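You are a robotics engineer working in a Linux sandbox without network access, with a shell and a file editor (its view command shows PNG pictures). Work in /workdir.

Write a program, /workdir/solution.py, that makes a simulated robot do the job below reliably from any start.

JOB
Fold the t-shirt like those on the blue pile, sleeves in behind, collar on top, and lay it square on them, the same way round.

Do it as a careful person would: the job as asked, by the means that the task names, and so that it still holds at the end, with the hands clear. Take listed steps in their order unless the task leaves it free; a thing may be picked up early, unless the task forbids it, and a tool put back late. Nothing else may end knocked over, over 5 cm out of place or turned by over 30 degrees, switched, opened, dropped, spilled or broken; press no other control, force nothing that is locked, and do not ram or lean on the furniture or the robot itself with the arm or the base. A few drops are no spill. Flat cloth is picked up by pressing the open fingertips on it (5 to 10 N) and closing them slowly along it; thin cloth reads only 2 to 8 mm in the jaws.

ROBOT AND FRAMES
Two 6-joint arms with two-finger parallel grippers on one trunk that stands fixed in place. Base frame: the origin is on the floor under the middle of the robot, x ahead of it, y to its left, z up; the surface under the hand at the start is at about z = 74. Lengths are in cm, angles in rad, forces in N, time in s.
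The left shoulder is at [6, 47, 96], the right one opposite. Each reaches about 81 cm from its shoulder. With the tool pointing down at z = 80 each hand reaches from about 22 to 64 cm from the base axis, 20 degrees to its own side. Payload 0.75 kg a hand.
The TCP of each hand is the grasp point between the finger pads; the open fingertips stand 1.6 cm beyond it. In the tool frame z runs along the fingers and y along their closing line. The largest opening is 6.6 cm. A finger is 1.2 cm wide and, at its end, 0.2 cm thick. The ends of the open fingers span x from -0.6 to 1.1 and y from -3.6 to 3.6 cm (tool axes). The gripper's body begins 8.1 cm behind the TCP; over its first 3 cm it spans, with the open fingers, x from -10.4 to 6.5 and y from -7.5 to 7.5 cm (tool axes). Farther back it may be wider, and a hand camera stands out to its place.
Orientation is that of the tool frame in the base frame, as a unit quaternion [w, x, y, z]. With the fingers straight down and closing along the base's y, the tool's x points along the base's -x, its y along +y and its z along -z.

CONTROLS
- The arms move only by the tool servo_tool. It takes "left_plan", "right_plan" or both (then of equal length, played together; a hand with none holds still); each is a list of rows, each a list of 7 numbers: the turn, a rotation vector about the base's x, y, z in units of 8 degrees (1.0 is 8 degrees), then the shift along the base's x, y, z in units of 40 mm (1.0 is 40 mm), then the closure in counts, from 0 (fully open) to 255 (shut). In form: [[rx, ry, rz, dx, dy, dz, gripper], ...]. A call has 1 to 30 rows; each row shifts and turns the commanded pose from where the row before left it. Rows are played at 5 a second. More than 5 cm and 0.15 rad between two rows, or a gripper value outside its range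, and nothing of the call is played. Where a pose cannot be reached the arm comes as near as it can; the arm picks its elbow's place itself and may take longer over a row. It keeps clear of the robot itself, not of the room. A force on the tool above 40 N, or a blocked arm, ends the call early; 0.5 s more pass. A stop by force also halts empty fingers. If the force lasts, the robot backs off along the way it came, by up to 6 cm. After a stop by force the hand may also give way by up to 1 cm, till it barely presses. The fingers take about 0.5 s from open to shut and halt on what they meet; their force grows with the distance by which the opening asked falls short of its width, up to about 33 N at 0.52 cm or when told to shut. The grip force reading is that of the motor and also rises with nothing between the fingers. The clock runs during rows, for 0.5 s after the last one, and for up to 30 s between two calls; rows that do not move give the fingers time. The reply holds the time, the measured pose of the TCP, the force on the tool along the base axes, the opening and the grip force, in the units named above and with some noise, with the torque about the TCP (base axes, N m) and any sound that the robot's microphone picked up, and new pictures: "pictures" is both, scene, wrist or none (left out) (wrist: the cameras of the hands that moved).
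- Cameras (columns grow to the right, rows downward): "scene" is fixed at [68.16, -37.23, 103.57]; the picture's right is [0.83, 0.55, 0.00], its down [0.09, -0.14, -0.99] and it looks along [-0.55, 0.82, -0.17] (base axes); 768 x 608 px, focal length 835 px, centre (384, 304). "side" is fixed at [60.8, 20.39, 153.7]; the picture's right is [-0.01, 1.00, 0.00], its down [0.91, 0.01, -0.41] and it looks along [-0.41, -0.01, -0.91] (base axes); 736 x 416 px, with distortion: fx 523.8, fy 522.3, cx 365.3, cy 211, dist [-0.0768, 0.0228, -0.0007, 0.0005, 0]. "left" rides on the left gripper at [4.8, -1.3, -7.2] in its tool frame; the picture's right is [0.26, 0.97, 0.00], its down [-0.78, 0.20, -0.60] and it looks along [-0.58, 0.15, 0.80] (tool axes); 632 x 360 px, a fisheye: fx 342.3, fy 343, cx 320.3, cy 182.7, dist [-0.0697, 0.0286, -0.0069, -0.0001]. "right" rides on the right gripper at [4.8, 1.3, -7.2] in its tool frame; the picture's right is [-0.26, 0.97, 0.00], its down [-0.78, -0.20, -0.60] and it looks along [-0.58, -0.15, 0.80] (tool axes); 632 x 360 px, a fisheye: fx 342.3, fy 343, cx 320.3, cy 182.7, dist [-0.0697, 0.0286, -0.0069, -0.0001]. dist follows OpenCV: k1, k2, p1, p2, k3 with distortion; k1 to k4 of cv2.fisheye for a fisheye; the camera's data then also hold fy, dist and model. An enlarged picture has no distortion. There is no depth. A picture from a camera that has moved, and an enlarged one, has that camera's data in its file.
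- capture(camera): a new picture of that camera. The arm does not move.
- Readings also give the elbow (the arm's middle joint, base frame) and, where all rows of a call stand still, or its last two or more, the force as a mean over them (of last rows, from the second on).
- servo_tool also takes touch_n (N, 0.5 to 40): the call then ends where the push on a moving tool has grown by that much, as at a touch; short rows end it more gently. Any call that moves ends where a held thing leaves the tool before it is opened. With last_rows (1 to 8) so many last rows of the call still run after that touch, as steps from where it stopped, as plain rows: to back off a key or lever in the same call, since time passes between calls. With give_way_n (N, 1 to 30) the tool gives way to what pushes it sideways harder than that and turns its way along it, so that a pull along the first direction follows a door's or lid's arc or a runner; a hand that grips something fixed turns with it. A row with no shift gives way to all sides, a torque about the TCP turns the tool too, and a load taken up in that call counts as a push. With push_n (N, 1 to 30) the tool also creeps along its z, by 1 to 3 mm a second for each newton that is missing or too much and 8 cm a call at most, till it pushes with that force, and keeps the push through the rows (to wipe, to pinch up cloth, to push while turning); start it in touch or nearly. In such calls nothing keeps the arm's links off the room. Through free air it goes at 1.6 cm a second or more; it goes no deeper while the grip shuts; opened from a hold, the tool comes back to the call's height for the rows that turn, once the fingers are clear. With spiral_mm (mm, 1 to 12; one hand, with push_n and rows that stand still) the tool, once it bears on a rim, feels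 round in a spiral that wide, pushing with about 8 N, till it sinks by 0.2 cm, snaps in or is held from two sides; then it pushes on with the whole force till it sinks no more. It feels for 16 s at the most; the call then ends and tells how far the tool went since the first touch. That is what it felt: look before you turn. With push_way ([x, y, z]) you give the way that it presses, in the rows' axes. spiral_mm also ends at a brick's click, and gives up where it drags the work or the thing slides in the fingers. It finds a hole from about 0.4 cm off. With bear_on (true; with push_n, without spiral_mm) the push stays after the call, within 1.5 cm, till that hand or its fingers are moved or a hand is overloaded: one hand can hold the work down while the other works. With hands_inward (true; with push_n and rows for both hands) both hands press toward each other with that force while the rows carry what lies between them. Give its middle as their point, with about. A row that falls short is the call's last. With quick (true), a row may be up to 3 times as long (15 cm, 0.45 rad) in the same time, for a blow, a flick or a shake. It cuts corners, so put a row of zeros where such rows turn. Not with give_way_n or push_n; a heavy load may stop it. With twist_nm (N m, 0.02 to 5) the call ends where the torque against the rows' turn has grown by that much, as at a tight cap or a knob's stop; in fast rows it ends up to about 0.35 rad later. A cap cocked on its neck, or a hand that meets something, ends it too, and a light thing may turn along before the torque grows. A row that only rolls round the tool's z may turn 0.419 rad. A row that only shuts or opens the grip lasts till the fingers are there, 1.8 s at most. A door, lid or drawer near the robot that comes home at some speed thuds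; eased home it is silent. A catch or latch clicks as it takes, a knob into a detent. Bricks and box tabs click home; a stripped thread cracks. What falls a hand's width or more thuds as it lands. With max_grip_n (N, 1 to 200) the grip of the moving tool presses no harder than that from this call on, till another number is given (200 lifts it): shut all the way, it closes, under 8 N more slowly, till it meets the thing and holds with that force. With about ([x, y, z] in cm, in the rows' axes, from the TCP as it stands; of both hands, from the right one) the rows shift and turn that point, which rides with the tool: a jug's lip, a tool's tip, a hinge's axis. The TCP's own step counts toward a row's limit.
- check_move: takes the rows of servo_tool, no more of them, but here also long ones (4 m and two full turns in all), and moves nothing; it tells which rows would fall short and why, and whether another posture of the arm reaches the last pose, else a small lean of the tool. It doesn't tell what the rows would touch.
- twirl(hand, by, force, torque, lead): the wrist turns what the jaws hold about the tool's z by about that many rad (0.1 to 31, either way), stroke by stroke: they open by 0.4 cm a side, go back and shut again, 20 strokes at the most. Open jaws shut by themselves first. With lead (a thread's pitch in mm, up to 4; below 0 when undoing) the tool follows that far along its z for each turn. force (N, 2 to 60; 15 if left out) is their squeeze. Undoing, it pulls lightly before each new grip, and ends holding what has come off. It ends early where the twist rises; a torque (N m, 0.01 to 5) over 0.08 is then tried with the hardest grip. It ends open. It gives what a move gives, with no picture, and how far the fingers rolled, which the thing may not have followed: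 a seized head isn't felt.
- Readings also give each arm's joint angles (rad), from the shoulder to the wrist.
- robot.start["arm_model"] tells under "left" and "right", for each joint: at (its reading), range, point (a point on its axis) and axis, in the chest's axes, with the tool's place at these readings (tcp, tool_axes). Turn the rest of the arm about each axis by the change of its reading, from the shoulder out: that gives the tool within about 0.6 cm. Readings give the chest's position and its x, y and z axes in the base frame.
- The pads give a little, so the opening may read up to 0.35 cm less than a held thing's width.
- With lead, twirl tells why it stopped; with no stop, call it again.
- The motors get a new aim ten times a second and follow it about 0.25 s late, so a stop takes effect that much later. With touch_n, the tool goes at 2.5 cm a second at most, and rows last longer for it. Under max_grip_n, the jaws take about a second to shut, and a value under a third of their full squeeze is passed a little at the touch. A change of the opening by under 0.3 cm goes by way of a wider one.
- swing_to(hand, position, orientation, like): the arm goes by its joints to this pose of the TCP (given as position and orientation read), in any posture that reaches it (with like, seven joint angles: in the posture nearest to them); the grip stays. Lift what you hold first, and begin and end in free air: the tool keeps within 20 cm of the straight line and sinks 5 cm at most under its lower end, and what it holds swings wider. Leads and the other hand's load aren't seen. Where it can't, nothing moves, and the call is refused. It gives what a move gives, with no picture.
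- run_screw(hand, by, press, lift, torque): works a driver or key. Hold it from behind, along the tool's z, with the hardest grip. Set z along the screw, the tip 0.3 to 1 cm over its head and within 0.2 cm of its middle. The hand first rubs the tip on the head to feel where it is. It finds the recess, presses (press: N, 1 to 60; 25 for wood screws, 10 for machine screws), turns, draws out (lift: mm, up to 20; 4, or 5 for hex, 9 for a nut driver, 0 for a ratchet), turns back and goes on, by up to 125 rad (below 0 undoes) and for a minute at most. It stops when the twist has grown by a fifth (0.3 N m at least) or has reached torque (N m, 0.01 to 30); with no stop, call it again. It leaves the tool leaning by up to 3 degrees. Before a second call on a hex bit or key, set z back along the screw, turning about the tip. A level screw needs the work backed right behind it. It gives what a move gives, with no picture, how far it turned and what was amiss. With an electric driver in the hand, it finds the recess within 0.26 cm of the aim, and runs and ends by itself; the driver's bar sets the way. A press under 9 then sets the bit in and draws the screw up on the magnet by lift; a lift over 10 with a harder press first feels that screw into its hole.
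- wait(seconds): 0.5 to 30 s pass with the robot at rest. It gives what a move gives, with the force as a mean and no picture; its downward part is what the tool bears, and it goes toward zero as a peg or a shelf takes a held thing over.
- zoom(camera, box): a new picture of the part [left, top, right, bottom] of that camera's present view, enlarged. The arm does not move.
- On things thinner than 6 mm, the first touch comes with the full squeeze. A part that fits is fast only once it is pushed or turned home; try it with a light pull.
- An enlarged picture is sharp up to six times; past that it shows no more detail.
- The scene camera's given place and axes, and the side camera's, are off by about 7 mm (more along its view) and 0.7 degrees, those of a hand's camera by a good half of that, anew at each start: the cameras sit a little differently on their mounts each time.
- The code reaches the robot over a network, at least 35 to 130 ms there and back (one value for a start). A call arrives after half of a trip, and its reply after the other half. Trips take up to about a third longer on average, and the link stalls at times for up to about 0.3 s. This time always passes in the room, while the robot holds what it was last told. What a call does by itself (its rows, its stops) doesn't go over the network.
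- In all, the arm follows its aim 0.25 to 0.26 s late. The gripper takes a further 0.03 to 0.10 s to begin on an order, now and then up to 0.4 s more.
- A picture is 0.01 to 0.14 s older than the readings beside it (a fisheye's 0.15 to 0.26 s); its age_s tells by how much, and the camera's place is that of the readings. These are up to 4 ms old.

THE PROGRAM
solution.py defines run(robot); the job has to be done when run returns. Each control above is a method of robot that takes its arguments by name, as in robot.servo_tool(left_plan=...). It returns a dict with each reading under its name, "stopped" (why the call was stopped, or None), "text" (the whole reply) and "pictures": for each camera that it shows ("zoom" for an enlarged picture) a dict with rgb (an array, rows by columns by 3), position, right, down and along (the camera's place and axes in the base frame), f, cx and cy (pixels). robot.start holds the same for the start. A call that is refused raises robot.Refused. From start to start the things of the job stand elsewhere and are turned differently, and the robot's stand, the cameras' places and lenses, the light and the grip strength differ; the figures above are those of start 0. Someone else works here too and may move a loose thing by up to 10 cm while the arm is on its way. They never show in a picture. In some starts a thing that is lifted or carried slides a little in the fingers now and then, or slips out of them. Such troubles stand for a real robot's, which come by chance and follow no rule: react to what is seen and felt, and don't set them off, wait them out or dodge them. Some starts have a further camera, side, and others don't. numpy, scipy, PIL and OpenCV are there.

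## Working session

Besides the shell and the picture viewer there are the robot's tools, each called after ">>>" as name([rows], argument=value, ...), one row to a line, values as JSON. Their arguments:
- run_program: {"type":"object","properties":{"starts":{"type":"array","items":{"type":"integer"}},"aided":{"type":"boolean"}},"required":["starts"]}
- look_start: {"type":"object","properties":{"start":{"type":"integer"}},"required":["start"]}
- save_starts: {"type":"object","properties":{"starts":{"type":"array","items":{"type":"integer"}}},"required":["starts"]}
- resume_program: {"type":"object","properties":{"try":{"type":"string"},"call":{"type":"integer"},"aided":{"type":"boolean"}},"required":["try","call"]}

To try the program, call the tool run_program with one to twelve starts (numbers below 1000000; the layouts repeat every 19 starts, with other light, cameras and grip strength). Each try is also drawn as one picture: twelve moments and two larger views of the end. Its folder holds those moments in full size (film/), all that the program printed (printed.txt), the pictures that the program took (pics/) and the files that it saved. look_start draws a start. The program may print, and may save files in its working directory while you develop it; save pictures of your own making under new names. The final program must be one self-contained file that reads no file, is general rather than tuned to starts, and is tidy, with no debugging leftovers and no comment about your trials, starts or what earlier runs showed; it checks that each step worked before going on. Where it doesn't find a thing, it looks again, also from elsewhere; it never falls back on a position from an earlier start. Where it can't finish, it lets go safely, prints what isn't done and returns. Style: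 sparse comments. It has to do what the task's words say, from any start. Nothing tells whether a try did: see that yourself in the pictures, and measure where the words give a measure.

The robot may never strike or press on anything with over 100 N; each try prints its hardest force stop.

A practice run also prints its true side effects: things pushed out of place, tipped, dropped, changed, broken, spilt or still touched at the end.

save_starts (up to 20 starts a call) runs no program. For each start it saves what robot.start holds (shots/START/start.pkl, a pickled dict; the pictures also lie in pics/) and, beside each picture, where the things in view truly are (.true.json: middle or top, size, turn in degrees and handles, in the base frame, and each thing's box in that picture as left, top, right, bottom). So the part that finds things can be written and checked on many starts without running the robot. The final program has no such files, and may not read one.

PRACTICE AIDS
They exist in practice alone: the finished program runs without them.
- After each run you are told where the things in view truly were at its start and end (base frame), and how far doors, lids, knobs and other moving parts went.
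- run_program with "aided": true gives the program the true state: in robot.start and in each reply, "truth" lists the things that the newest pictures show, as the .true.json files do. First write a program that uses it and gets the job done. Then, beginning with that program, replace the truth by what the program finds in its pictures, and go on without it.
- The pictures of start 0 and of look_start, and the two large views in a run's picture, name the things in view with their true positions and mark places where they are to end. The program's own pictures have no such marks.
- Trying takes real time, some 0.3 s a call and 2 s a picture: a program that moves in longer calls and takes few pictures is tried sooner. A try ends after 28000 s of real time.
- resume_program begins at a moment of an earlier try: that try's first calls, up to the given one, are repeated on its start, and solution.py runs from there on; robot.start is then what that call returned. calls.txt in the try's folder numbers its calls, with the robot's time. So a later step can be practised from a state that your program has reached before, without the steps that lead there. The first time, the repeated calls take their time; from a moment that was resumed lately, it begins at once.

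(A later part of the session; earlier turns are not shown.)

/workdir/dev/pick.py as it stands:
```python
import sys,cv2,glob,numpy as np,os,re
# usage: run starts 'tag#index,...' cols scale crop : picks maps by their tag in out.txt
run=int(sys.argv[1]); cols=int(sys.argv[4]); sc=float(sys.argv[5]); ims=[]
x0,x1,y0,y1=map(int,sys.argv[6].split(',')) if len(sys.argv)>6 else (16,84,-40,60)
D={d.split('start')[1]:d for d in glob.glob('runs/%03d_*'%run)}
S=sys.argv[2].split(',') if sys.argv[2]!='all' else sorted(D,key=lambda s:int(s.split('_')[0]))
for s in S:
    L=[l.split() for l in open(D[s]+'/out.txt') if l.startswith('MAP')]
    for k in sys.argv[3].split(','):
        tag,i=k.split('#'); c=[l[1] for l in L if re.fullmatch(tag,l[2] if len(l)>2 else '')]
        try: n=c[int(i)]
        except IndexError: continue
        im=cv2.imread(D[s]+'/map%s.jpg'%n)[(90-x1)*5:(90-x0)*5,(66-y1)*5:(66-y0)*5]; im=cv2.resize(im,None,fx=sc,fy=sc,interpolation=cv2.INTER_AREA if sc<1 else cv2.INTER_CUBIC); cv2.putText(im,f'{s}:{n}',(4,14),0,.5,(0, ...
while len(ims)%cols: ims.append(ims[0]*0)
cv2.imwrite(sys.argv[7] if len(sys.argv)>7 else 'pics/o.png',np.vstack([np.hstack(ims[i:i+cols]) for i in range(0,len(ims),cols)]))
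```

>>> run_program(starts=[39,40,51,46,42,47,52,54,44,53,49,45], aided=true)

```text
start 39: the program ran to its end; ended at 57 s after 50 calls; force stops 0; side effects: shop tee is still touched; picture: runs/013_start39/film.png
truly, at the start (base frame, cm): blue work t-shirt middle [51.6, 13.3, 74.7], its own corners (two of the hem, then the upper outer ends) [[51.1, 23.9, 76.7], [31.9, 39.3, 74.2], [46.3, 3.5, 77.1], [66.1, -4.6, 76.2]], the middle of its top edge [51.7, -16.8, 74.2], 67% lying open
truly, at the end (base frame, cm): blue work t-shirt middle [46.8, 10.8, 74.7], its own corners (two of the hem, then the upper outer ends) [[48.8, 21.4, 76.3], [31.6, 39.6, 74.2], [28.9, -1.6, 76.2], [60.7, -7.4, 76.1]], the middle of its top edge [45.0, -18.3, 74.2], 72% lying open; folded blue t-shirt middle [52.8, -42.7, 74.9], turned -103.0 degrees; folded blue t-shirt middle [52.5, -41.9, 76.9], turned -101.0 degrees
Not done: the print of a shirt is not to be seen

start 40: the program ran to its end; ended at 315 s after 264 calls; force stops 0; side effects: shop pile was pushed out of place; picture: runs/013_start40/film.png
truly, at the start (base frame, cm): blue work t-shirt middle [47.2, 14.1, 74.7], its own corners (two of the hem, then the upper outer ends) [[46.3, 24.8, 76.7], [26.6, 39.4, 74.2], [42.3, 4.2, 77.1], [62.4, -3.1, 76.2]], the middle of its top edge [48.6, -15.9, 74.2], 67% lying open; folded blue t-shirt middle [50.6, -40.5, 76.9], turned -81.0 degrees
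truly, at the end (base frame, cm): blue work t-shirt middle [45.3, -21.7, 79.2], its own corners (two of the hem, then the upper outer ends) [[63.0, -31.3, 78.1], [50.4, -31.6, 78.1], [52.5, -21.3, 78.0], [47.5, -27.9, 79.2]], the middle of its top edge [53.9, -37.1, 78.1], 28% lying open
truly, parts that move: mailer left inner wall turns from 90 (shut) to 0 (open) degrees: -0 at the start, -0 to -0 on the way, -0 at the end
Not done: quit

start 51: the program ran to its end; ended at 59 s after 51 calls; force stops 0; side effects: shop tee is still touched; picture: runs/013_start51/film.png
truly, at the start (base frame, cm): blue work t-shirt middle [45.2, 13.7, 74.7], its own corners (two of the hem, then the upper outer ends) [[44.3, 24.4, 76.7], [24.6, 39.0, 74.2], [40.3, 3.8, 77.1], [60.4, -3.5, 76.2]], the middle of its top edge [46.6, -16.3, 74.2], 67% lying open
truly, at the end (base frame, cm): blue work t-shirt middle [27.5, -6.6, 75.5], its own corners (two of the hem, then the upper outer ends) [[21.9, -1.8, 79.0], [35.6, 24.1, 74.2], [18.8, -3.5, 78.6], [38.3, -17.3, 75.7]], the middle of its top edge [29.0, -27.0, 74.2], 38% lying open; folded blue t-shirt middle [45.2, -43.3, 76.9], turned -91.0 degrees; folded blue t-shirt middle [45.8, -44.3, 74.9], turned -93.0 degrees
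Not done: no shirt is to be seen

start 46: the program ran to its end; ended at 286 s after 261 calls; force stops 0; side effects: shop pile was pushed out of place; picture: runs/013_start46/film.png
truly, at the start (base frame, cm): blue work t-shirt middle [49.6, 12.6, 74.7], its own corners (two of the hem, then the upper outer ends) [[48.9, 23.3, 76.7], [29.5, 38.3, 74.2], [44.5, 2.8, 77.1], [64.4, -4.9, 76.2]], the middle of its top edge [50.3, -17.4, 74.2], 67% lying open
truly, at the end (base frame, cm): blue work t-shirt middle [45.4, -21.8, 79.3], its own corners (two of the hem, then the upper outer ends) [[54.4, -30.3, 78.4], [43.7, -31.0, 78.8], [54.3, -25.1, 78.0], [46.0, -30.5, 79.4]], the middle of its top edge [55.7, -35.8, 78.1], 30% lying open
truly, parts that move: mailer left inner wall turns from 90 (shut) to 0 (open) degrees: -0 at the start, -0 to -0 on the way, -0 at the end; mailer left wall top turns from 90 (shut) to 0 (open) degrees: -0 at the start, -0 to -0 on the way, -0 at the end; mailer left outer wall turns from 90 (shut) to 0 (open) degrees: -0 at the start, -0 to -0 on the way, -0 at the end; mailer left front ear turns from 90 (shut) to 0 (open) degrees: -0 at the start, -0 to -0 on the way, -0 at the end
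Not done: quit

start 42: the program ran to its end; ended at 277 s after 255 calls; force stops 0; side effects: shop pile was pushed out of place; picture: runs/013_start42/film.png
truly, at the start (base frame, cm): blue work t-shirt middle [41.7, 17.2, 74.7], its own corners (two of the hem, then the upper outer ends) [[41.6, 27.9, 76.7], [23.0, 43.9, 74.2], [36.1, 7.6, 77.1], [55.6, -1.1, 76.2]], the middle of its top edge [40.9, -12.9, 74.2], 67% lying open
truly, at the end (base frame, cm): blue work t-shirt middle [46.9, -23.7, 79.1], its own corners (two of the hem, then the upper outer ends) [[61.6, -32.9, 78.1], [53.4, -31.6, 78.1], [52.9, -24.0, 79.0], [44.8, -28.6, 79.0]], the middle of its top edge [57.0, -38.9, 78.1], 29% lying open
truly, parts that move: mailer left inner wall turns from 90 (shut) to 0 (open) degrees: -0 at the start, -0 to -0 on the way, -0 at the end; mailer left wall top turns from 90 (shut) to 0 (open) degrees: -0 at the start, -0 to -0 on the way, -0 at the end; mailer left outer wall turns from 90 (shut) to 0 (open) degrees: -0 at the start, -0 to -0 on the way, -0 at the end; mailer left back ear turns from 90 (shut) to 0 (open) degrees: 0 at the start, 0 to 0 on the way, 0 at the end; mailer left front ear turns from 90 (shut) to 0 (open) degrees: -0 at the start, -0 to -0 on the way, -0 at the end
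Not done: quit

start 47: the program ran to its end; ended at 301 s after 266 calls; force stops 0; side effects: shop pile was pushed out of place; picture: runs/013_start47/film.png
truly, at the start (base frame, cm): blue work t-shirt middle [47.0, 15.9, 74.7], its own corners (two of the hem, then the upper outer ends) [[48.0, 26.6, 76.7], [31.4, 44.6, 74.2], [40.3, 7.1, 77.1], [58.6, -3.9, 76.2]], the middle of its top edge [42.7, -13.8, 74.2], 68% lying open
truly, at the end (base frame, cm): blue work t-shirt middle [48.2, -22.1, 79.0], its own corners (two of the hem, then the upper outer ends) [[66.0, -31.4, 78.1], [54.9, -27.0, 79.0], [56.5, -23.0, 78.0], [48.9, -27.4, 79.5]], the middle of its top edge [55.6, -39.7, 78.1], 30% lying open
truly, parts that move: mailer left inner wall turns from 90 (shut) to 0 (open) degrees: -0 at the start, -0 to -0 on the way, -0 at the end; mailer left outer wall turns from 90 (shut) to 0 (open) degrees: -0 at the start, -0 to -0 on the way, -0 at the end; mailer left front ear turns from 90 (shut) to 0 (open) degrees: -0 at the start, -0 to -0 on the way, -0 at the end
Not done: quit

start 52: the program ran to its end; ended at 290 s after 260 calls; force stops 0; side effects: shop pile was pushed out of place; picture: runs/013_start52/film.png
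truly, at the start (base frame, cm): blue work t-shirt middle [49.1, 14.0, 74.7], its own corners (two of the hem, then the upper outer ends) [[50.0, 24.7, 76.7], [33.2, 42.6, 74.2], [42.4, 5.1, 77.1], [60.9, -5.7, 76.2]], the middle of its top edge [45.0, -15.8, 74.2], 67% lying open
truly, at the end (base frame, cm): blue work t-shirt middle [44.0, -23.1, 79.5], its own corners (two of the hem, then the upper outer ends) [[54.1, -32.3, 78.2], [44.3, -27.3, 79.4], [46.4, -22.2, 78.0], [42.8, -29.9, 79.4]], the middle of its top edge [52.7, -39.3, 78.1], 28% lying open
truly, parts that move: mailer left inner wall turns from 90 (shut) to 0 (open) degrees: -0 at the start, -0 to -0 on the way, -0 at the end; mailer left wall top turns from 90 (shut) to 0 (open) degrees: -0 at the start, -0 to -0 on the way, -0 at the end; mailer left outer wall turns from 90 (shut) to 0 (open) degrees: -0 at the start, -0 to -0 on the way, -0 at the end; mailer left front ear turns from 90 (shut) to 0 (open) degrees: -0 at the start, -0 to -0 on the way, -0 at the end; mailer left back ear turns from 90 (shut) to 0 (open) degrees: 0 at the start, 0 to 0 on the way, 0 at the end
Not done: quit

start 54: the program ran to its end; ended at 289 s after 253 calls; force stops 0; side effects: shop pile was pushed out of place; picture: runs/013_start54/film.png
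truly, at the start (base frame, cm): blue work t-shirt middle [46.4, 13.5, 74.7], its own corners (two of the hem, then the upper outer ends) [[45.2, 24.2, 76.7], [25.1, 38.3, 74.2], [41.7, 3.5, 77.1], [62.0, -3.3, 76.2]], the middle of its top edge [48.5, -16.4, 74.2], 68% lying open
truly, at the end (base frame, cm): blue work t-shirt middle [45.4, -20.3, 79.1], its own corners (two of the hem, then the upper outer ends) [[56.9, -30.1, 78.4], [48.8, -31.4, 78.5], [54.0, -21.0, 78.0], [46.0, -28.5, 79.4]], the middle of its top edge [55.3, -36.2, 78.1], 29% lying open
truly, parts that move: mailer left inner wall turns from 90 (shut) to 0 (open) degrees: -0 at the start, -0 to -0 on the way, -0 at the end; mailer left wall top turns from 90 (shut) to 0 (open) degrees: -0 at the start, -0 to -0 on the way, -0 at the end; mailer left outer wall turns from 90 (shut) to 0 (open) degrees: -0 at the start, -0 to -0 on the way, -0 at the end; mailer left back ear turns from 90 (shut) to 0 (open) degrees: 0 at the start, 0 to 0 on the way, 0 at the end; mailer left lid wing turns from 90 (shut) to 0 (open) degrees: 0 at the start, 0 to 0 on the way, 0 at the end; mailer left front ear turns from 90 (shut) to 0 (open) degrees: -0 at the start, -0 to -0 on the way, -0 at the end
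Not done: quit

start 44: the program ran to its end; ended at 292 s after 259 calls; force stops 0; side effects: shop pile was pushed out of place; picture: runs/013_start44/film.png
truly, at the start (base frame, cm): blue work t-shirt middle [50.5, 10.0, 74.7], its own corners (two of the hem, then the upper outer ends) [[50.5, 20.7, 76.7], [32.3, 37.0, 74.2], [44.7, 0.5, 77.1], [64.0, -8.6, 76.2]], the middle of its top edge [49.1, -20.0, 74.2], 67% lying open
truly, at the end (base frame, cm): blue work t-shirt middle [46.8, -20.4, 79.1], its own corners (two of the hem, then the upper outer ends) [[59.3, -29.8, 78.5], [52.7, -32.7, 78.4], [55.0, -21.9, 78.0], [45.0, -23.8, 80.2]], the middle of its top edge [55.7, -34.6, 78.4], 28% lying open
truly, parts that move: mailer left inner wall turns from 90 (shut) to 0 (open) degrees: -0 at the start, -0 to -0 on the way, -0 at the end; mailer left wall top turns from 90 (shut) to 0 (open) degrees: -0 at the start, -0 to -0 on the way, -0 at the end; mailer left outer wall turns from 90 (shut) to 0 (open) degrees: -0 at the start, -0 to -0 on the way, -0 at the end; mailer left back ear turns from 90 (shut) to 0 (open) degrees: 0 at the start, 0 to 0 on the way, 0 at the end; mailer left lid wing turns from 90 (shut) to 0 (open) degrees: 0 at the start, 0 to 0 on the way, 0 at the end; mailer left front ear turns from 90 (shut) to 0 (open) degrees: -0 at the start, -0 to -0 on the way, -0 at the end
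Not done: quit

start 53: the program ran to its end; ended at 286 s after 258 calls; force stops 0; side effects: shop pile was pushed out of place; picture: runs/013_start53/film.png
truly, at the start (base frame, cm): blue work t-shirt middle [47.8, 13.0, 74.7], its own corners (two of the hem, then the upper outer ends) [[46.4, 23.6, 76.7], [25.9, 37.2, 74.2], [43.4, 2.8, 77.1], [63.8, -3.5, 76.2]], the middle of its top edge [50.6, -16.9, 74.2], 67% lying open
truly, at the end (base frame, cm): blue work t-shirt middle [48.5, -24.6, 79.0], its own corners (two of the hem, then the upper outer ends) [[60.2, -32.5, 78.1], [54.0, -32.7, 78.5], [56.9, -28.9, 78.0], [52.1, -27.5, 79.3]], the middle of its top edge [58.7, -40.9, 78.1], 32% lying open
truly, parts that move: mailer left inner wall turns from 90 (shut) to 0 (open) degrees: -0 at the start, -0 to -0 on the way, -0 at the end; mailer left wall top turns from 90 (shut) to 0 (open) degrees: -0 at the start, -0 to -0 on the way, -0 at the end; mailer left outer wall turns from 90 (shut) to 0 (open) degrees: -0 at the start, -0 to -0 on the way, -0 at the end; mailer left front ear turns from 90 (shut) to 0 (open) degrees: -0 at the start, -0 to -0 on the way, -0 at the end; mailer front wall turns from 90 (shut) to 0 (open) degrees: 0 at the start, 0 to 0 on the way, 0 at the end; mailer left lid wing turns from 90 (shut) to 0 (open) degrees: 0 at the start, 0 to 0 on the way, 0 at the end
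Not done: quit

start 49: the program ran to its end; ended at 284 s after 261 calls; force stops 0; side effects: shop pile was pushed out of place; picture: runs/013_start49/film.png
truly, at the start (base frame, cm): blue work t-shirt middle [44.8, 13.6, 74.7], its own corners (two of the hem, then the upper outer ends) [[45.3, 24.3, 76.7], [27.7, 41.4, 74.2], [38.6, 4.4, 77.1], [57.6, -5.5, 76.2]], the middle of its top edge [42.2, -16.3, 74.2], 68% lying open
truly, at the end (base frame, cm): blue work t-shirt middle [47.2, -22.5, 79.3], its own corners (two of the hem, then the upper outer ends) [[61.4, -31.6, 78.1], [53.0, -28.7, 79.1], [46.6, -20.5, 79.5], [47.2, -30.0, 80.1]], the middle of its top edge [56.3, -39.2, 78.1], 29% lying open
truly, parts that move: mailer left inner wall turns from 90 (shut) to 0 (open) degrees: -0 at the start, -0 to -0 on the way, -0 at the end; mailer left wall top turns from 90 (shut) to 0 (open) degrees: -0 at the start, -0 to -0 on the way, -0 at the end; mailer left outer wall turns from 90 (shut) to 0 (open) degrees: -0 at the start, -0 to -0 on the way, -0 at the end; mailer left front ear turns from 90 (shut) to 0 (open) degrees: -0 at the start, -0 to -0 on the way, -0 at the end
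Not done: quit

start 45: the program ran to its end; ended at 141 s after 125 calls; force stops 0; side effects: shop tee is still touched; picture: runs/013_start45/film.png
truly, at the start (base frame, cm): blue work t-shirt middle [46.6, 12.0, 74.7], its own corners (two of the hem, then the upper outer ends) [[48.1, 22.6, 76.7], [32.3, 41.4, 74.2], [39.5, 3.5, 77.1], [57.4, -8.2, 76.2]], the middle of its top edge [41.0, -17.5, 74.2], 67% lying open
truly, at the end (base frame, cm): blue work t-shirt middle [25.5, 27.9, 109.0], its own corners (two of the hem, then the upper outer ends) [[24.2, 10.5, 74.2], [29.0, 48.0, 76.8], [29.3, 40.2, 125.8], [26.4, 1.2, 117.3]], the middle of its top edge [19.4, 24.9, 130.2], 14% lying open
Not done: a move was cut short: out of reach
```

```bash
cd /workdir; for d in runs/013_*; do echo "== ${d#*start}"; grep 'NOTE A\|HALF\|STOP' $d/out.txt | uniq | tr -s ' ' | sed 's/NOTE A [0-9]* //;s/neck.*top/top/;s/\(own [^ ]* [^ ]*\).*/\1/;s/print.*collar/collar/;s/emblem.*//' | head -5; done
```

```text
== 39
== 40
 s3 dr14 n(-5.1,0.4) | (19.6,20.4) (-7.8,20.8) (-11.9,-23.8) (17.6,-25.3) top 4.6 own (16.3,19.7) (17.0,-24.2)
 s4 dr7 n(-4.9,0.5) | (21.3,21.9) (-9.6,25.0) (-11.7,-24.2) (18.2,-24.6) top 3.9 own (21.3,21.9) (17.8,-24.0)
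 s3 dr7 t0 n(-4.8,0.6) | (21.0,22.0) (-9.7,24.8) (-11.8,-24.0) (18.5,-24.2) top 3.3 own (21.0,22.0) (18.3,-24.2)
 s3 dr7 t12 n(-5.0,0.4) | (21.9,22.3) (-9.3,24.9) (-10.6,-23.0) (17.2,-24.4) top 3.7 own (21.9,22.3) (17.1,-23.4)
 HALF below 12.0 skew -1.0 collar [22.9+7.5j 22.7-7.5j] 
== 42
 s3 dr14 n(-6.2,-2.1) | (19.5,17.8) (-9.3,22.5) (-11.6,-25.4) (16.3,-25.9) top 5.0 own (13.6,20.0) (16.5,-25.5)
 s4 dr7 n(-5.9,-2.0) | (19.6,18.1) (-12.3,22.2) (-11.0,-25.7) (17.4,-25.7) top 4.2 own (17.7,20.0) (17.6,-25.3)
 s3 dr7 t0 n(-5.6,-1.9) | (17.3,20.6) (-12.6,22.5) (-11.1,-25.5) (17.0,-25.1) top 4.0 own (17.3,20.6) (17.2,-24.4)
 s3 dr7 t12 n(-5.8,-1.9) | (20.1,20.3) (-9.3,20.5) (-10.8,-24.8) (17.3,-26.9) top 4.6 own (19.8,19.1) (17.3,-26.9)
 HALF below 13.1 skew -3.2 collar [22.8+7.4j 22.8-7.4j] 
== 44
 s3 dir n(-6.2,-0.9) | (19.5,21.6) (-9.8,24.7) (-9.4,-23.8) (17.0,-22.9) top 4.3 own (18.3,22.2) (17.3,-21.6)
 s3 dr7 tm n(-4.6,-0.6) | (20.7,23.9) (-8.1,21.9) (-9.1,-23.4) (21.3,-21.2) top 4.6 own (20.5,22.6) (20.9,-21.5)
 s3 dr7 t30 n(-5.9,-0.4) | (19.8,23.8) (-9.3,23.6) (-10.3,-23.1) (19.8,-22.4) top 3.8 own (19.6,22.4) (19.4,-21.7)
 s4 dr14 t12 n(-5.2,-0.3) | (21.2,21.3) (-6.2,22.9) (-9.7,-22.6) (20.1,-22.8) top 4.6 own (20.6,20.4) (18.9,-22.6)
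 HALF below 13.2 skew 0.2 collar [20.1+7.6j 21.1-7.6j] 
== 45
 s3 dir n(-5.0,-0.6) | (19.2,18.6) (-5.0,20.1) (-11.6,-24.4) (13.3,-26.0) top 5.2 own (18.3,14.2) (10.3,-27.4)
 s3 dr7 tm n(-5.1,-0.2) | (20.0,17.1) (-9.7,20.6) (-12.1,-24.2) (12.6,-28.8) top 5.0 own (20.0,17.1) (12.5,-27.8)
 s3 dr7 t30 n(-5.1,-0.9) | (20.4,17.5) (-10.0,20.6) (-12.4,-25.8) (14.5,-26.2) top 4.9 own (20.4,17.5) (12.0,-25.6)
 STOP None ['right hand out of reach, approached as far as the arm can: row 2 (row 2: joint 3 at its end (1 is at the shoulder); short by 1.9 cm and 0.052 rad)']
== 46
 s3 dr7 n(-4.6,-0.6) | (21.5,23.1) (-7.5,21.0) (-9.4,-21.3) (19.4,-20.6) top 5.1 own (21.5,23.1) (18.5,-18.9)
 s1 dir n(-4.7,-0.5) | (21.7,21.2) (-6.7,22.1) (-9.3,-21.6) (18.0,-21.9) top 5.3 own (20.3,21.5) (17.4,-21.8)
 s4 dir n(-4.7,-0.3) | (20.7,22.1) (-9.2,24.5) (-7.8,-21.6) (19.6,-21.6) top 5.3 own (17.8,23.5) (18.7,-20.2)
 s3 dr3 n(-4.6,-0.2) | (20.8,19.9) (-11.6,24.7) (-12.3,-21.4) (19.2,-20.4) top 4.2 own (14.2,24.6) (15.5,-22.8)
 HALF below 15.1 skew 2.6 collar [22.1+7.5j 21.6-7.5j] 
== 47
 s3 dir n(-6.0,-1.6) | (18.8,18.5) (-6.9,22.3) (-11.2,-24.0) (15.8,-27.1) top 4.5 own (13.2,14.8) (15.9,-26.5)
 s3 dr7 tm n(-5.6,-1.2) | (22.8,18.9) (-8.4,21.1) (-11.9,-24.1) (16.4,-26.4) top 5.0 own (22.8,18.9) (15.1,-26.1)
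 s3 dr7 t30 n(-5.9,-1.6) | (21.7,17.7) (-8.1,21.0) (-11.5,-24.3) (16.6,-26.9) top 4.4 own (21.7,17.7) (14.6,-26.6)
 s4 dr14 t12 n(-5.5,-1.6) | (19.4,19.0) (-10.2,20.9) (-12.3,-25.1) (14.4,-28.0) top 3.9 own (18.6,18.7) (14.9,-26.8)
 HALF below 13.6 skew -4.9 collar [22.6+7.4j 23.1-7.4j] 
== 49
 s3 dr14 n(-4.8,-0.4) | (19.9,19.5) (-9.5,24.0) (-13.4,-24.9) (14.0,-27.2) top 3.8 own (18.9,17.4) (13.3,-26.3)
 s4 dr7 n(-4.8,-0.3) | (20.1,20.1) (-8.3,21.6) (-13.4,-24.4) (14.5,-27.1) top 5.1 own (18.4,18.3) (14.2,-25.7)
 s3 dr7 t0 n(-4.7,-0.1) | (20.1,19.2) (-8.8,22.8) (-12.2,-25.0) (14.0,-26.5) top 4.5 own (19.3,19.9) (14.0,-25.1)
 s3 dr7 t12 n(-4.7,-0.2) | (19.6,20.4) (-10.2,22.1) (-11.9,-23.4) (13.5,-26.4) top 4.0 own (19.6,20.4) (13.8,-25.1)
 HALF below 13.4 skew -1.5 collar [22.5+7.3j 22.7-7.3j] 
== 51
== 52
 s3 dr7 n(-5.2,-0.4) | (20.6,18.3) (-9.7,22.1) (-9.9,-22.7) (21.9,-19.3) top 4.5 own (15.8,12.4) (21.9,-19.3)
 s1 dir n(-4.9,-0.6) | (20.3,19.5) (-8.5,22.3) (-10.9,-22.9) (19.7,-20.7) top 4.9 own (15.4,21.1) (18.5,-21.0)
 s4 dir n(-4.8,-0.1) | (20.6,19.9) (-8.3,21.2) (-10.3,-22.6) (19.0,-22.1) top 4.8 own (17.3,22.6) (18.1,-21.0)
 s3 dr3 n(-4.9,-0.1) | (17.2,24.7) (-8.9,23.5) (-11.1,-22.0) (18.8,-21.8) top 3.6 own (17.4,24.0) (18.9,-20.6)
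 HALF below 14.0 skew 4.4 collar [21.5+7.2j 21.8-7.2j] 
== 53
 s3 dr7 n(-4.5,-2.2) | (18.9,19.8) (-7.2,24.2) (-11.4,-23.6) (17.2,-27.6) top 4.3 own (18.9,19.8) (17.2,-27.6)
 s1 dir n(-4.4,-2.1) | (18.9,20.8) (-8.0,21.8) (-11.0,-21.7) (16.4,-25.3) top 4.2 own (18.9,20.8) (15.8,-25.6)
 s4 dir n(-4.3,-2.2) | (20.6,19.7) (-6.7,23.0) (-10.5,-23.9) (14.8,-26.0) top 3.7 own (20.6,19.7) (13.8,-26.0)
 s3 dr3 n(-4.3,-2.1) | (20.4,17.6) (-7.8,22.5) (-11.7,-24.5) (14.7,-27.3) top 4.7 own (17.5,20.6) (14.7,-27.3)
 HALF below 13.4 skew -2.9 collar [22.4+7.4j 22.5-7.4j] 
== 54
 s3 dr14 n(-5.9,-0.6) | (17.9,22.3) (-10.7,23.8) (-11.5,-22.7) (19.4,-20.1) top 4.5 own (16.9,22.5) (12.7,-21.5)
 s4 dr7 n(-5.9,-0.5) | (18.8,23.2) (-10.4,23.8) (-11.4,-19.6) (19.4,-20.4) top 4.9 own (18.6,21.9) (16.3,-22.7)
 s3 dr7 t0 n(-5.8,-0.2) | (18.7,24.2) (-10.2,23.9) (-11.1,-19.7) (17.6,-22.8) top 4.1 own (18.7,22.9) (17.9,-21.1)
 s3 dr7 t12 n(-5.7,-0.4) | (18.7,24.2) (-11.1,24.3) (-10.4,-19.5) (17.1,-23.0) top 4.3 own (18.6,22.9) (17.6,-21.6)
 HALF below 13.7 skew 0.3 collar [21.8+7.3j 21.6-7.3j] 
```

```bash
cd /workdir && for d in runs/013_*; do echo "== ${d#*start} $(grep 'fold_sides.*shut' $d/out.txt | sed 's/.*op=//' | tr '\n' ' ')"; grep 'NOTE S' $d/out.txt | tr -s ' ' | sed 's/NOTE S [0-9]* //'; done;  python dev/pick.py 13 all 'laid#0' 5 1.2 20,76,-52,4 pics/o.png
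```

```text
== 39 
== 40 0.66 0.7 
 b | (14.4,13.3) (-18.3,11.3) (-15.5,-11.9) (15.3,-12.0) neck (15.3,-0.8) top 5.3 own (14.9,9.7) (9.3,2.8) (-1.1,6.8) (4.5,0.8) 0.25
 c | (14.4,13.4) (-18.3,10.7) (-14.9,-13.2) (14.9,-13.1) neck (15.2,-1.0) top 5.1 own (15.1,9.5) (9.5,0.2) (1.4,7.1) (4.1,0.3) 0.25
 d | (14.4,13.4) (-18.2,11.0) (-16.2,-11.6) (14.3,-13.4) neck (14.9,-1.2) top 6.0 own (15.2,9.6) (8.9,1.0) (1.6,8.2) (4.1,-2.5) 0.25
 a | (14.4,13.6) (-18.3,11.1) (-15.5,-13.3) (14.1,-14.4) neck (15.3,-1.0) top 5.7 own (15.2,9.7) (8.7,-1.1) (1.1,6.1) (4.1,-1.5) 0.26
== 42 0.69 0.64 
 a | (15.6,11.0) (-17.3,11.0) (-17.0,-14.9) (17.4,-14.1) neck (16.8,0.6) top 4.1 own (14.3,8.0) (10.4,-1.0) (4.0,3.3) (-3.4,3.0) 0.29
 o | (18.7,8.8) (-17.2,10.5) (-16.1,-11.5) (18.2,-13.5) neck (17.3,0.9) top 5.0 own (14.8,8.4) (11.7,0.6) (6.8,5.6) (-0.9,-2.1) 0.27
 c | (18.8,9.0) (-18.0,10.2) (-16.8,-13.1) (18.4,-12.9) neck (17.5,1.1) top 4.2 own (14.8,8.3) (9.7,1.1) (3.3,4.1) (2.5,-4.7) 0.28
 b | (18.8,8.6) (-17.0,10.4) (-16.9,-13.3) (19.0,-12.3) neck (17.6,0.8) top 4.2 own (14.8,8.0) (9.5,1.4) (2.8,4.8) (2.5,-4.6) 0.27
== 44 0.68 0.82 
 a | (14.4,13.0) (-19.4,12.4) (-18.6,-13.7) (14.5,-13.2) neck (13.9,1.4) top 4.4 own (12.2,6.6) (9.9,-3.2) (0.3,2.8) (-3.1,1.4) 0.28
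 b | (14.5,13.1) (-19.4,12.2) (-17.8,-10.9) (14.8,-12.3) neck (14.1,0.5) top 4.1 own (12.2,6.5) (10.5,-0.4) (1.6,7.4) (-1.4,-1.5) 0.26
 c | (14.5,12.9) (-19.5,12.2) (-18.4,-11.2) (14.7,-13.0) neck (14.1,0.3) top 4.1 own (12.3,5.7) (10.7,-1.5) (2.2,5.2) (-1.1,-2.3) 0.27
 d | (14.3,13.1) (-19.5,12.0) (-17.8,-10.9) (14.9,-12.4) neck (13.9,0.4) top 4.2 own (12.0,6.4) (11.2,-0.9) (3.1,7.2) (-0.7,-2.3) 0.26
== 45 
== 46 0.55 0.64 0.46 0.51 
 d | (14.2,13.6) (-19.2,11.7) (-19.5,-13.4) (14.5,-12.7) neck (12.2,-0.1) top 4.9 own (10.3,6.2) (5.7,-3.1) (1.0,5.2) (4.7,-1.8) 0.28
 a | (13.8,13.6) (-19.4,11.6) (-19.0,-14.0) (14.9,-13.7) neck (9.8,-0.8) top 5.1 own (10.1,6.5) (6.7,-5.7) (3.0,3.6) (4.9,-1.7) 0.28
 b | (13.8,12.9) (-19.3,11.6) (-18.8,-12.9) (15.6,-12.5) neck (11.2,-0.2) top 4.7 own (9.5,5.3) (5.8,-1.9) (2.5,6.7) (4.4,-1.5) 0.27
 c | (14.2,11.2) (-19.2,11.5) (-19.8,-12.7) (15.4,-13.7) neck (13.9,1.5) top 5.1 own (8.7,3.2) (4.0,-6.3) (4.1,5.7) (4.6,-4.2) 0.28
== 47 0.78 0.87 
 b | (14.2,13.3) (-15.2,14.2) (-18.0,-13.5) (16.4,-11.9) neck (16.7,0.5) top 5.0 own (14.2,13.3) (4.9,5.7) (3.4,6.1) (2.4,0.0) 0.28
 o | (14.7,12.7) (-17.4,11.4) (-18.3,-11.3) (11.9,-14.4) neck (15.6,-1.1) top 5.9 own (14.1,12.5) (6.4,3.0) (4.7,2.9) (2.8,-1.8) 0.26
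 d | (14.4,13.1) (-17.4,11.8) (-19.0,-12.6) (16.0,-12.3) neck (16.3,-1.2) top 4.9 own (14.2,12.1) (4.1,5.2) (1.0,7.9) (3.3,-2.0) 0.27
 c | (14.4,13.5) (-14.6,14.3) (-17.9,-13.2) (16.0,-13.0) neck (16.8,-1.2) top 4.5 own (14.3,12.2) (5.3,4.5) (2.4,7.8) (3.0,-1.1) 0.28
== 49 0.67 0.72 
 c | (13.6,13.7) (-19.0,11.2) (-17.4,-14.9) (16.0,-13.3) neck (16.0,0.3) top 4.6 own (13.5,9.5) (7.5,-0.1) (0.0,4.0) (4.1,-2.6) 0.28
 d | (13.1,14.2) (-19.0,11.3) (-18.8,-13.1) (16.5,-12.1) neck (16.1,0.3) top 4.6 own (13.3,9.6) (7.5,1.0) (-3.3,2.5) (5.1,-2.6) 0.27
 a | (14.0,13.6) (-18.9,11.3) (-17.2,-15.3) (15.9,-13.6) neck (16.6,-0.1) top 4.6 own (13.5,8.5) (8.1,-1.4) (-1.5,2.3) (4.7,-3.2) 0.29
 b | (13.7,13.6) (-19.0,11.1) (-18.3,-12.6) (18.1,-10.7) neck (17.3,0.2) top 4.5 own (13.5,8.2) (6.9,2.2) (-3.3,0.6) (5.3,-3.4) 0.27
== 51 
== 52 0.8 0.59 
 c | (14.9,11.7) (-18.9,11.6) (-17.5,-13.5) (14.4,-13.9) neck (15.5,-2.0) top 4.6 own (11.0,2.8) (12.2,-4.5) (-2.3,0.9) (0.3,-3.7) 0.27
 o | (14.4,12.3) (-18.3,11.6) (-17.3,-12.9) (15.2,-12.6) neck (15.3,-2.0) top 6.3 own (9.6,2.5) (0.5,5.3) (0.2,-1.4) (0.9,-4.4) 0.27
 d | (14.6,11.7) (-18.3,11.5) (-17.2,-12.5) (15.1,-13.3) neck (13.7,-1.6) top 6.5 own (10.2,2.3) (1.6,-1.3) (-4.0,1.7) (1.5,-5.7) 0.26
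 a | (14.6,11.9) (-18.8,11.0) (-17.6,-12.9) (14.7,-14.1) neck (14.7,-2.2) top 6.1 own (9.7,2.2) (0.4,-3.8) (-2.9,0.5) (1.9,-6.4) 0.27
== 53 0.74 0.78 
 b | (15.8,11.0) (-17.7,11.9) (-17.0,-13.0) (17.7,-11.8) neck (16.8,0.5) top 5.6 own (10.8,8.2) (7.4,4.4) (1.6,7.2) (-2.8,5.4) 0.28
 c | (15.9,10.9) (-17.9,11.5) (-17.4,-13.7) (17.7,-12.7) neck (17.1,0.3) top 4.8 own (10.9,7.5) (7.8,2.9) (4.1,7.0) (-2.0,3.2) 0.29
 d | (16.8,10.3) (-17.5,11.3) (-17.9,-12.5) (18.9,-11.8) neck (17.5,0.5) top 5.0 own (11.3,7.3) (7.5,4.7) (3.6,8.2) (3.1,0.8) 0.28
 a | (19.0,8.1) (-17.9,11.2) (-18.1,-14.0) (17.3,-14.5) neck (17.5,0.3) top 5.0 own (11.2,6.4) (8.0,0.8) (6.1,5.2) (2.7,1.7) 0.3
== 54 0.75 0.71 
 d | (13.1,13.0) (-19.5,11.5) (-19.0,-13.0) (14.1,-14.1) neck (14.8,-0.6) top 5.8 own (11.5,5.5) (8.8,-3.6) (0.1,5.8) (3.2,-2.8) 0.28
 o | (13.3,13.0) (-19.2,11.5) (-17.7,-13.5) (15.0,-13.3) neck (15.4,-0.2) top 5.1 own (11.6,5.4) (8.5,-2.5) (1.9,5.3) (3.7,-4.4) 0.27
 a | (13.2,13.3) (-19.2,11.8) (-18.9,-13.8) (14.6,-14.7) neck (15.5,0.0) top 4.9 own (11.3,5.2) (8.1,-5.1) (0.2,3.6) (3.5,-4.0) 0.29
 b | (13.1,13.3) (-19.2,11.5) (-19.9,-11.8) (15.3,-13.2) neck (15.5,0.2) top 4.8 own (11.2,5.2) (8.0,-2.2) (1.8,7.6) (4.1,-3.5) 0.28
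```

View /workdir/pics/o.png

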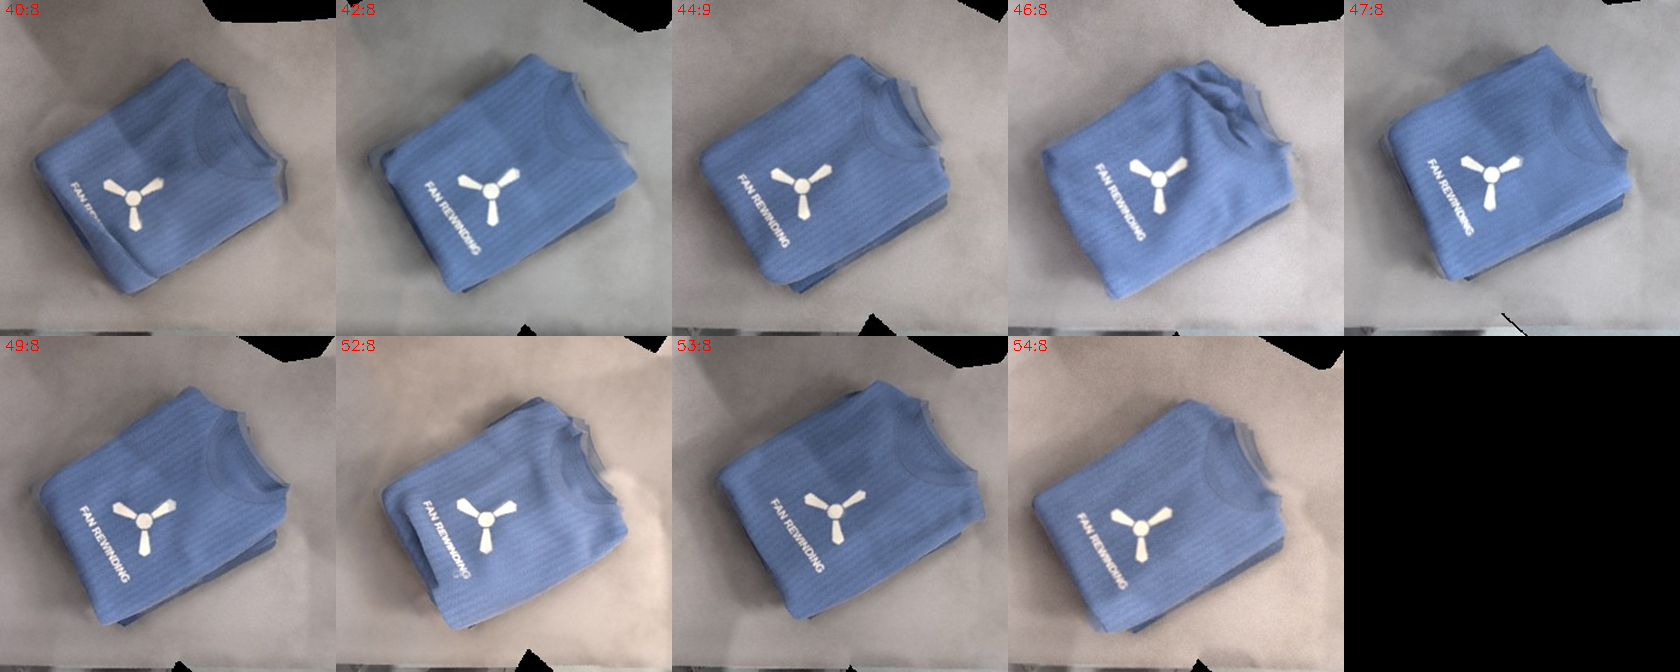

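```bash
cd /workdir && python dev/pick.py 13 all 'shirt#1' 5 1.1 18,68,-8,54 pics/o.png; python dev/pick.py 13 39,51,42,53 '.*look_at_shoulder.*#0,.*look_at_shoulder.*#1' 4 1.1 12,80,-38,36 pics/o2.png; for s in 39 51; do grep -v '^    [TP]' runs/013_start$s/out.txt | cut -c1-140 | sed 's/err=.*op/op/' | grep -v 'approach\|rise' | tail -22; done; python dev/final.py 13 | grep end
```

```text
layout 1 {'As': ['s3 dr7', 's1 dir', 's4 dir', 's3 dr3'], 'Ss': ['a', 'b', 'c', 'd']} wall 7994.544729709625
MAP 1 __init__
errors [-1.1  0.4  0.4  3.7  0.3 -1.6] [ 1.1  0.3  0.3 -3.2  0.  -1.5]
   seen __init__ (46.6-41.2j) ang -10.7
   box __init__ (51.7-42.1j) ang -10.7  35.6 x 26.8 emblem (-5.2-0.1j)
   seen __init__.top_shirt (46.5-40.9j) ang -10.9
   seen shirt (51+5.5j) ang -88.3
   tip (1.8-6.8j) extent 23.4 42.7
27 take_shoulders.open_sleeve.settle t=29/80 l p=[44.4  3.3  1.6] yaw=3 ln=3 op=4.51
29 take_shoulders.open_sleeve.shut t=32/138 l p=[44.4  3.   1.3] yaw=3 ln=4 op=0.26
31 take_shoulders.open_sleeve t=36/263 l p=[26.5  2.   7.3] yaw=4 ln=3 op=0.26
33 take_shoulders.open_sleeve t=37/292 l p=[26.5  2.   8.2] yaw=4 ln=3 op=3.96
MAP 2 take_shoulders.look_at_shoulder.shirt
   seen take_shoulders.look_at_shoulder.shirt (50.8+5.5j) ang -87.7
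   SHOULDER left [23.6 -8.2j 19.5-17.j  18.6-19.j  17.3-21.j ]
41 take_shoulders.take.pinch.press.settle t=48/330 l p=[ 32.  -11.7   1.1] yaw=78 ln=21 op=3.48
43 take_shoulders.take.pinch.shut t=51/416 l p=[ 32.3 -11.9   1.1] yaw=78 ln=21 op=0.37
45 take_shoulders.drag t=52/471 l p=[ 26.4 -12.8   0.9] yaw=79 ln=13 op=0.37
MAP 3 take_shoulders.look_at_shoulder.shirt
   TROUBLE take_shoulders.look_at_shoulder.shirt.garment.__init__._t ('the print of a shirt is not to be seen',)
layout 13 {'As': ['s3 dir', 's3 dr7 tm', 's3 dr7 t30', 's4 dr14 t12'], 'Ss': ['c', 'd', 'a', 'b']} wall 7994.405429601669
MAP 1 __init__
errors [-0.5 -0.2 -0.2 -0.3 -0.2 -1. ] [-1.9 -0.  -0.   4.7  0.1 -1.9]
   seen __init__ (39.2-43.3j) ang -1.7
   box __init__ (44.6-43.5j) ang -1.7  35.6 x 27.2 emblem (-5.4-0j)
   seen __init__.top_shirt (39.3-43j) ang -1.1
   seen shirt (45.4+5.9j) ang -86.7
   tip (1.7-7.4j) extent 23.4 42.7
27 take_shoulders.open_sleeve.settle t=27/83 l p=[37.9  4.2  0.8] yaw=3 ln=2 op=4.5
29 take_shoulders.open_sleeve.shut t=30/129 l p=[38.   4.   0.8] yaw=3 ln=2 op=0.31
31 take_shoulders.open_sleeve t=34/264 l p=[22.3  2.5  7.2] yaw=2 ln=3 op=0.31
33 take_shoulders.open_sleeve t=35/296 l p=[22.2  2.8  7.9] yaw=2 ln=3 op=3.98
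MAP 2 take_shoulders.look_at_shoulder.shirt
   seen take_shoulders.look_at_shoulder.shirt (40.6+10.1j) ang 96.1
   SHOULDER left [31.9 -3.9j 19.2-17.j  17.2-19.j  15.4-21.j ]
42 take_shoulders.take.pinch.press.settle t=46/514 l p=[58.3 27.   0.4] yaw=-99 ln=1 op=3.51
44 take_shoulders.take.pinch.shut t=49/584 l p=[58.6 26.8  0.3] yaw=-99 ln=1 op=0.39
46 take_shoulders.drag t=53/691 l p=[ 26.4 -12.    1.1] yaw=-100 ln=10 op=0.39
MAP 3 take_shoulders.look_at_shoulder.shirt
   TROUBLE take_shoulders.look_at_shoulder.shirt.garment._t ('no shirt is to be seen',)
  40  end (13.9,14.8) (-16.9,13.6) (-15.6,-13.3) (14.1,-14.5) neck (15.3,-1.0) z0.2 top 5.5 own (15.2,9.7) (8.7,-1.1) (1.1,6.1) (4.1,-1.6) P0 16.7/-65 P1 17.3/-67
  42  end (14.0,15.0) (-16.7,11.4) (-17.0,-13.4) (19.1,-12.3) neck (17.6,0.8) z0.2 top 3.9 own (14.7,7.8) (9.4,1.4) (2.6,4.7) (2.5,-4.6) P0 17.8/-57 P1 17.6/-59
  44  end (14.3,13.7) (-18.2,14.2) (-18.5,-10.3) (14.7,-12.6) neck (14.1,0.8) z0.5 top 3.9 own (12.1,6.5) (10.9,-0.6) (3.1,7.2) (-0.7,-2.3) P0 23.9/-49 P1 23.1/-51
  46  end (14.2,11.9) (-18.7,13.8) (-19.9,-12.8) (15.4,-13.7) neck (14.1,1.6) z0.2 top 5.0 own (8.7,3.2) (3.9,-6.4) (4.1,5.7) (4.6,-4.2) P0 18.2/-44 P1 18.9/-46
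  47  end (14.5,14.6) (-15.9,15.1) (-18.3,-12.8) (16.0,-12.6) neck (16.9,-0.6) z0.2 top 4.2 own (14.2,12.4) (5.2,4.5) (2.4,7.8) (2.9,-1.0) P0 19.3/-83 P1 19.3/-83
  49  end (13.7,15.8) (-17.7,11.6) (-18.2,-12.4) (18.1,-10.8) neck (17.7,0.0) z0.2 top 4.0 own (13.6,8.2) (6.9,2.2) (-3.3,0.6) (5.3,-3.5) P0 18.0/-60 P1 18.2/-62
  52  end (14.7,12.0) (-17.5,12.7) (-17.6,-13.1) (14.7,-14.1) neck (15.0,-2.6) z0.2 top 6.0 own (9.7,2.2) (0.4,-3.8) (-2.9,0.5) (1.9,-6.4) P0 20.8/-55 P1 20.5/-58
  53  end (13.7,14.8) (-18.2,13.9) (-18.4,-13.2) (17.2,-14.0) neck (17.4,0.8) z0.2 top 3.6 own (10.9,6.3) (8.0,0.8) (6.1,5.2) (2.5,1.8) P0 21.3/-64 P1 22.1/-66
  54  end (12.7,14.5) (-19.2,13.4) (-20.1,-11.1) (15.2,-12.5) neck (15.5,0.9) z0.2 top 4.8 own (11.0,5.4) (8.0,-2.2) (1.8,7.6) (4.1,-3.1) P0 20.9/-60 P1 20.7/-63Traceback (most recent call last):
  File "/workdir/dev/pick.py", line 15, in <module>
    cv2.imwrite(sys.argv[7] if len(sys.argv)>7 else 'pics/o.png',np.vstack([np.hstack(ims[i:i+cols]) for i in range(0,len(ims),cols)]))
                                                                 ~~~~~~~~~^^^^^^^^^^^^^^^^^^^^^^^^^^^^^^^^^^^^^^^^^^^^^^^^^^^^^^^^^^^^
    return _nx.concatenate(arrs, 0, dtype=dtype, casting=casting)
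           ~~~~~~~~~~~~~~~^^^^^^^^^^^^^^^^^^^^^^^^^^^^^^^^^^^^^^^
ValueError: need at least one array to concatenate
```

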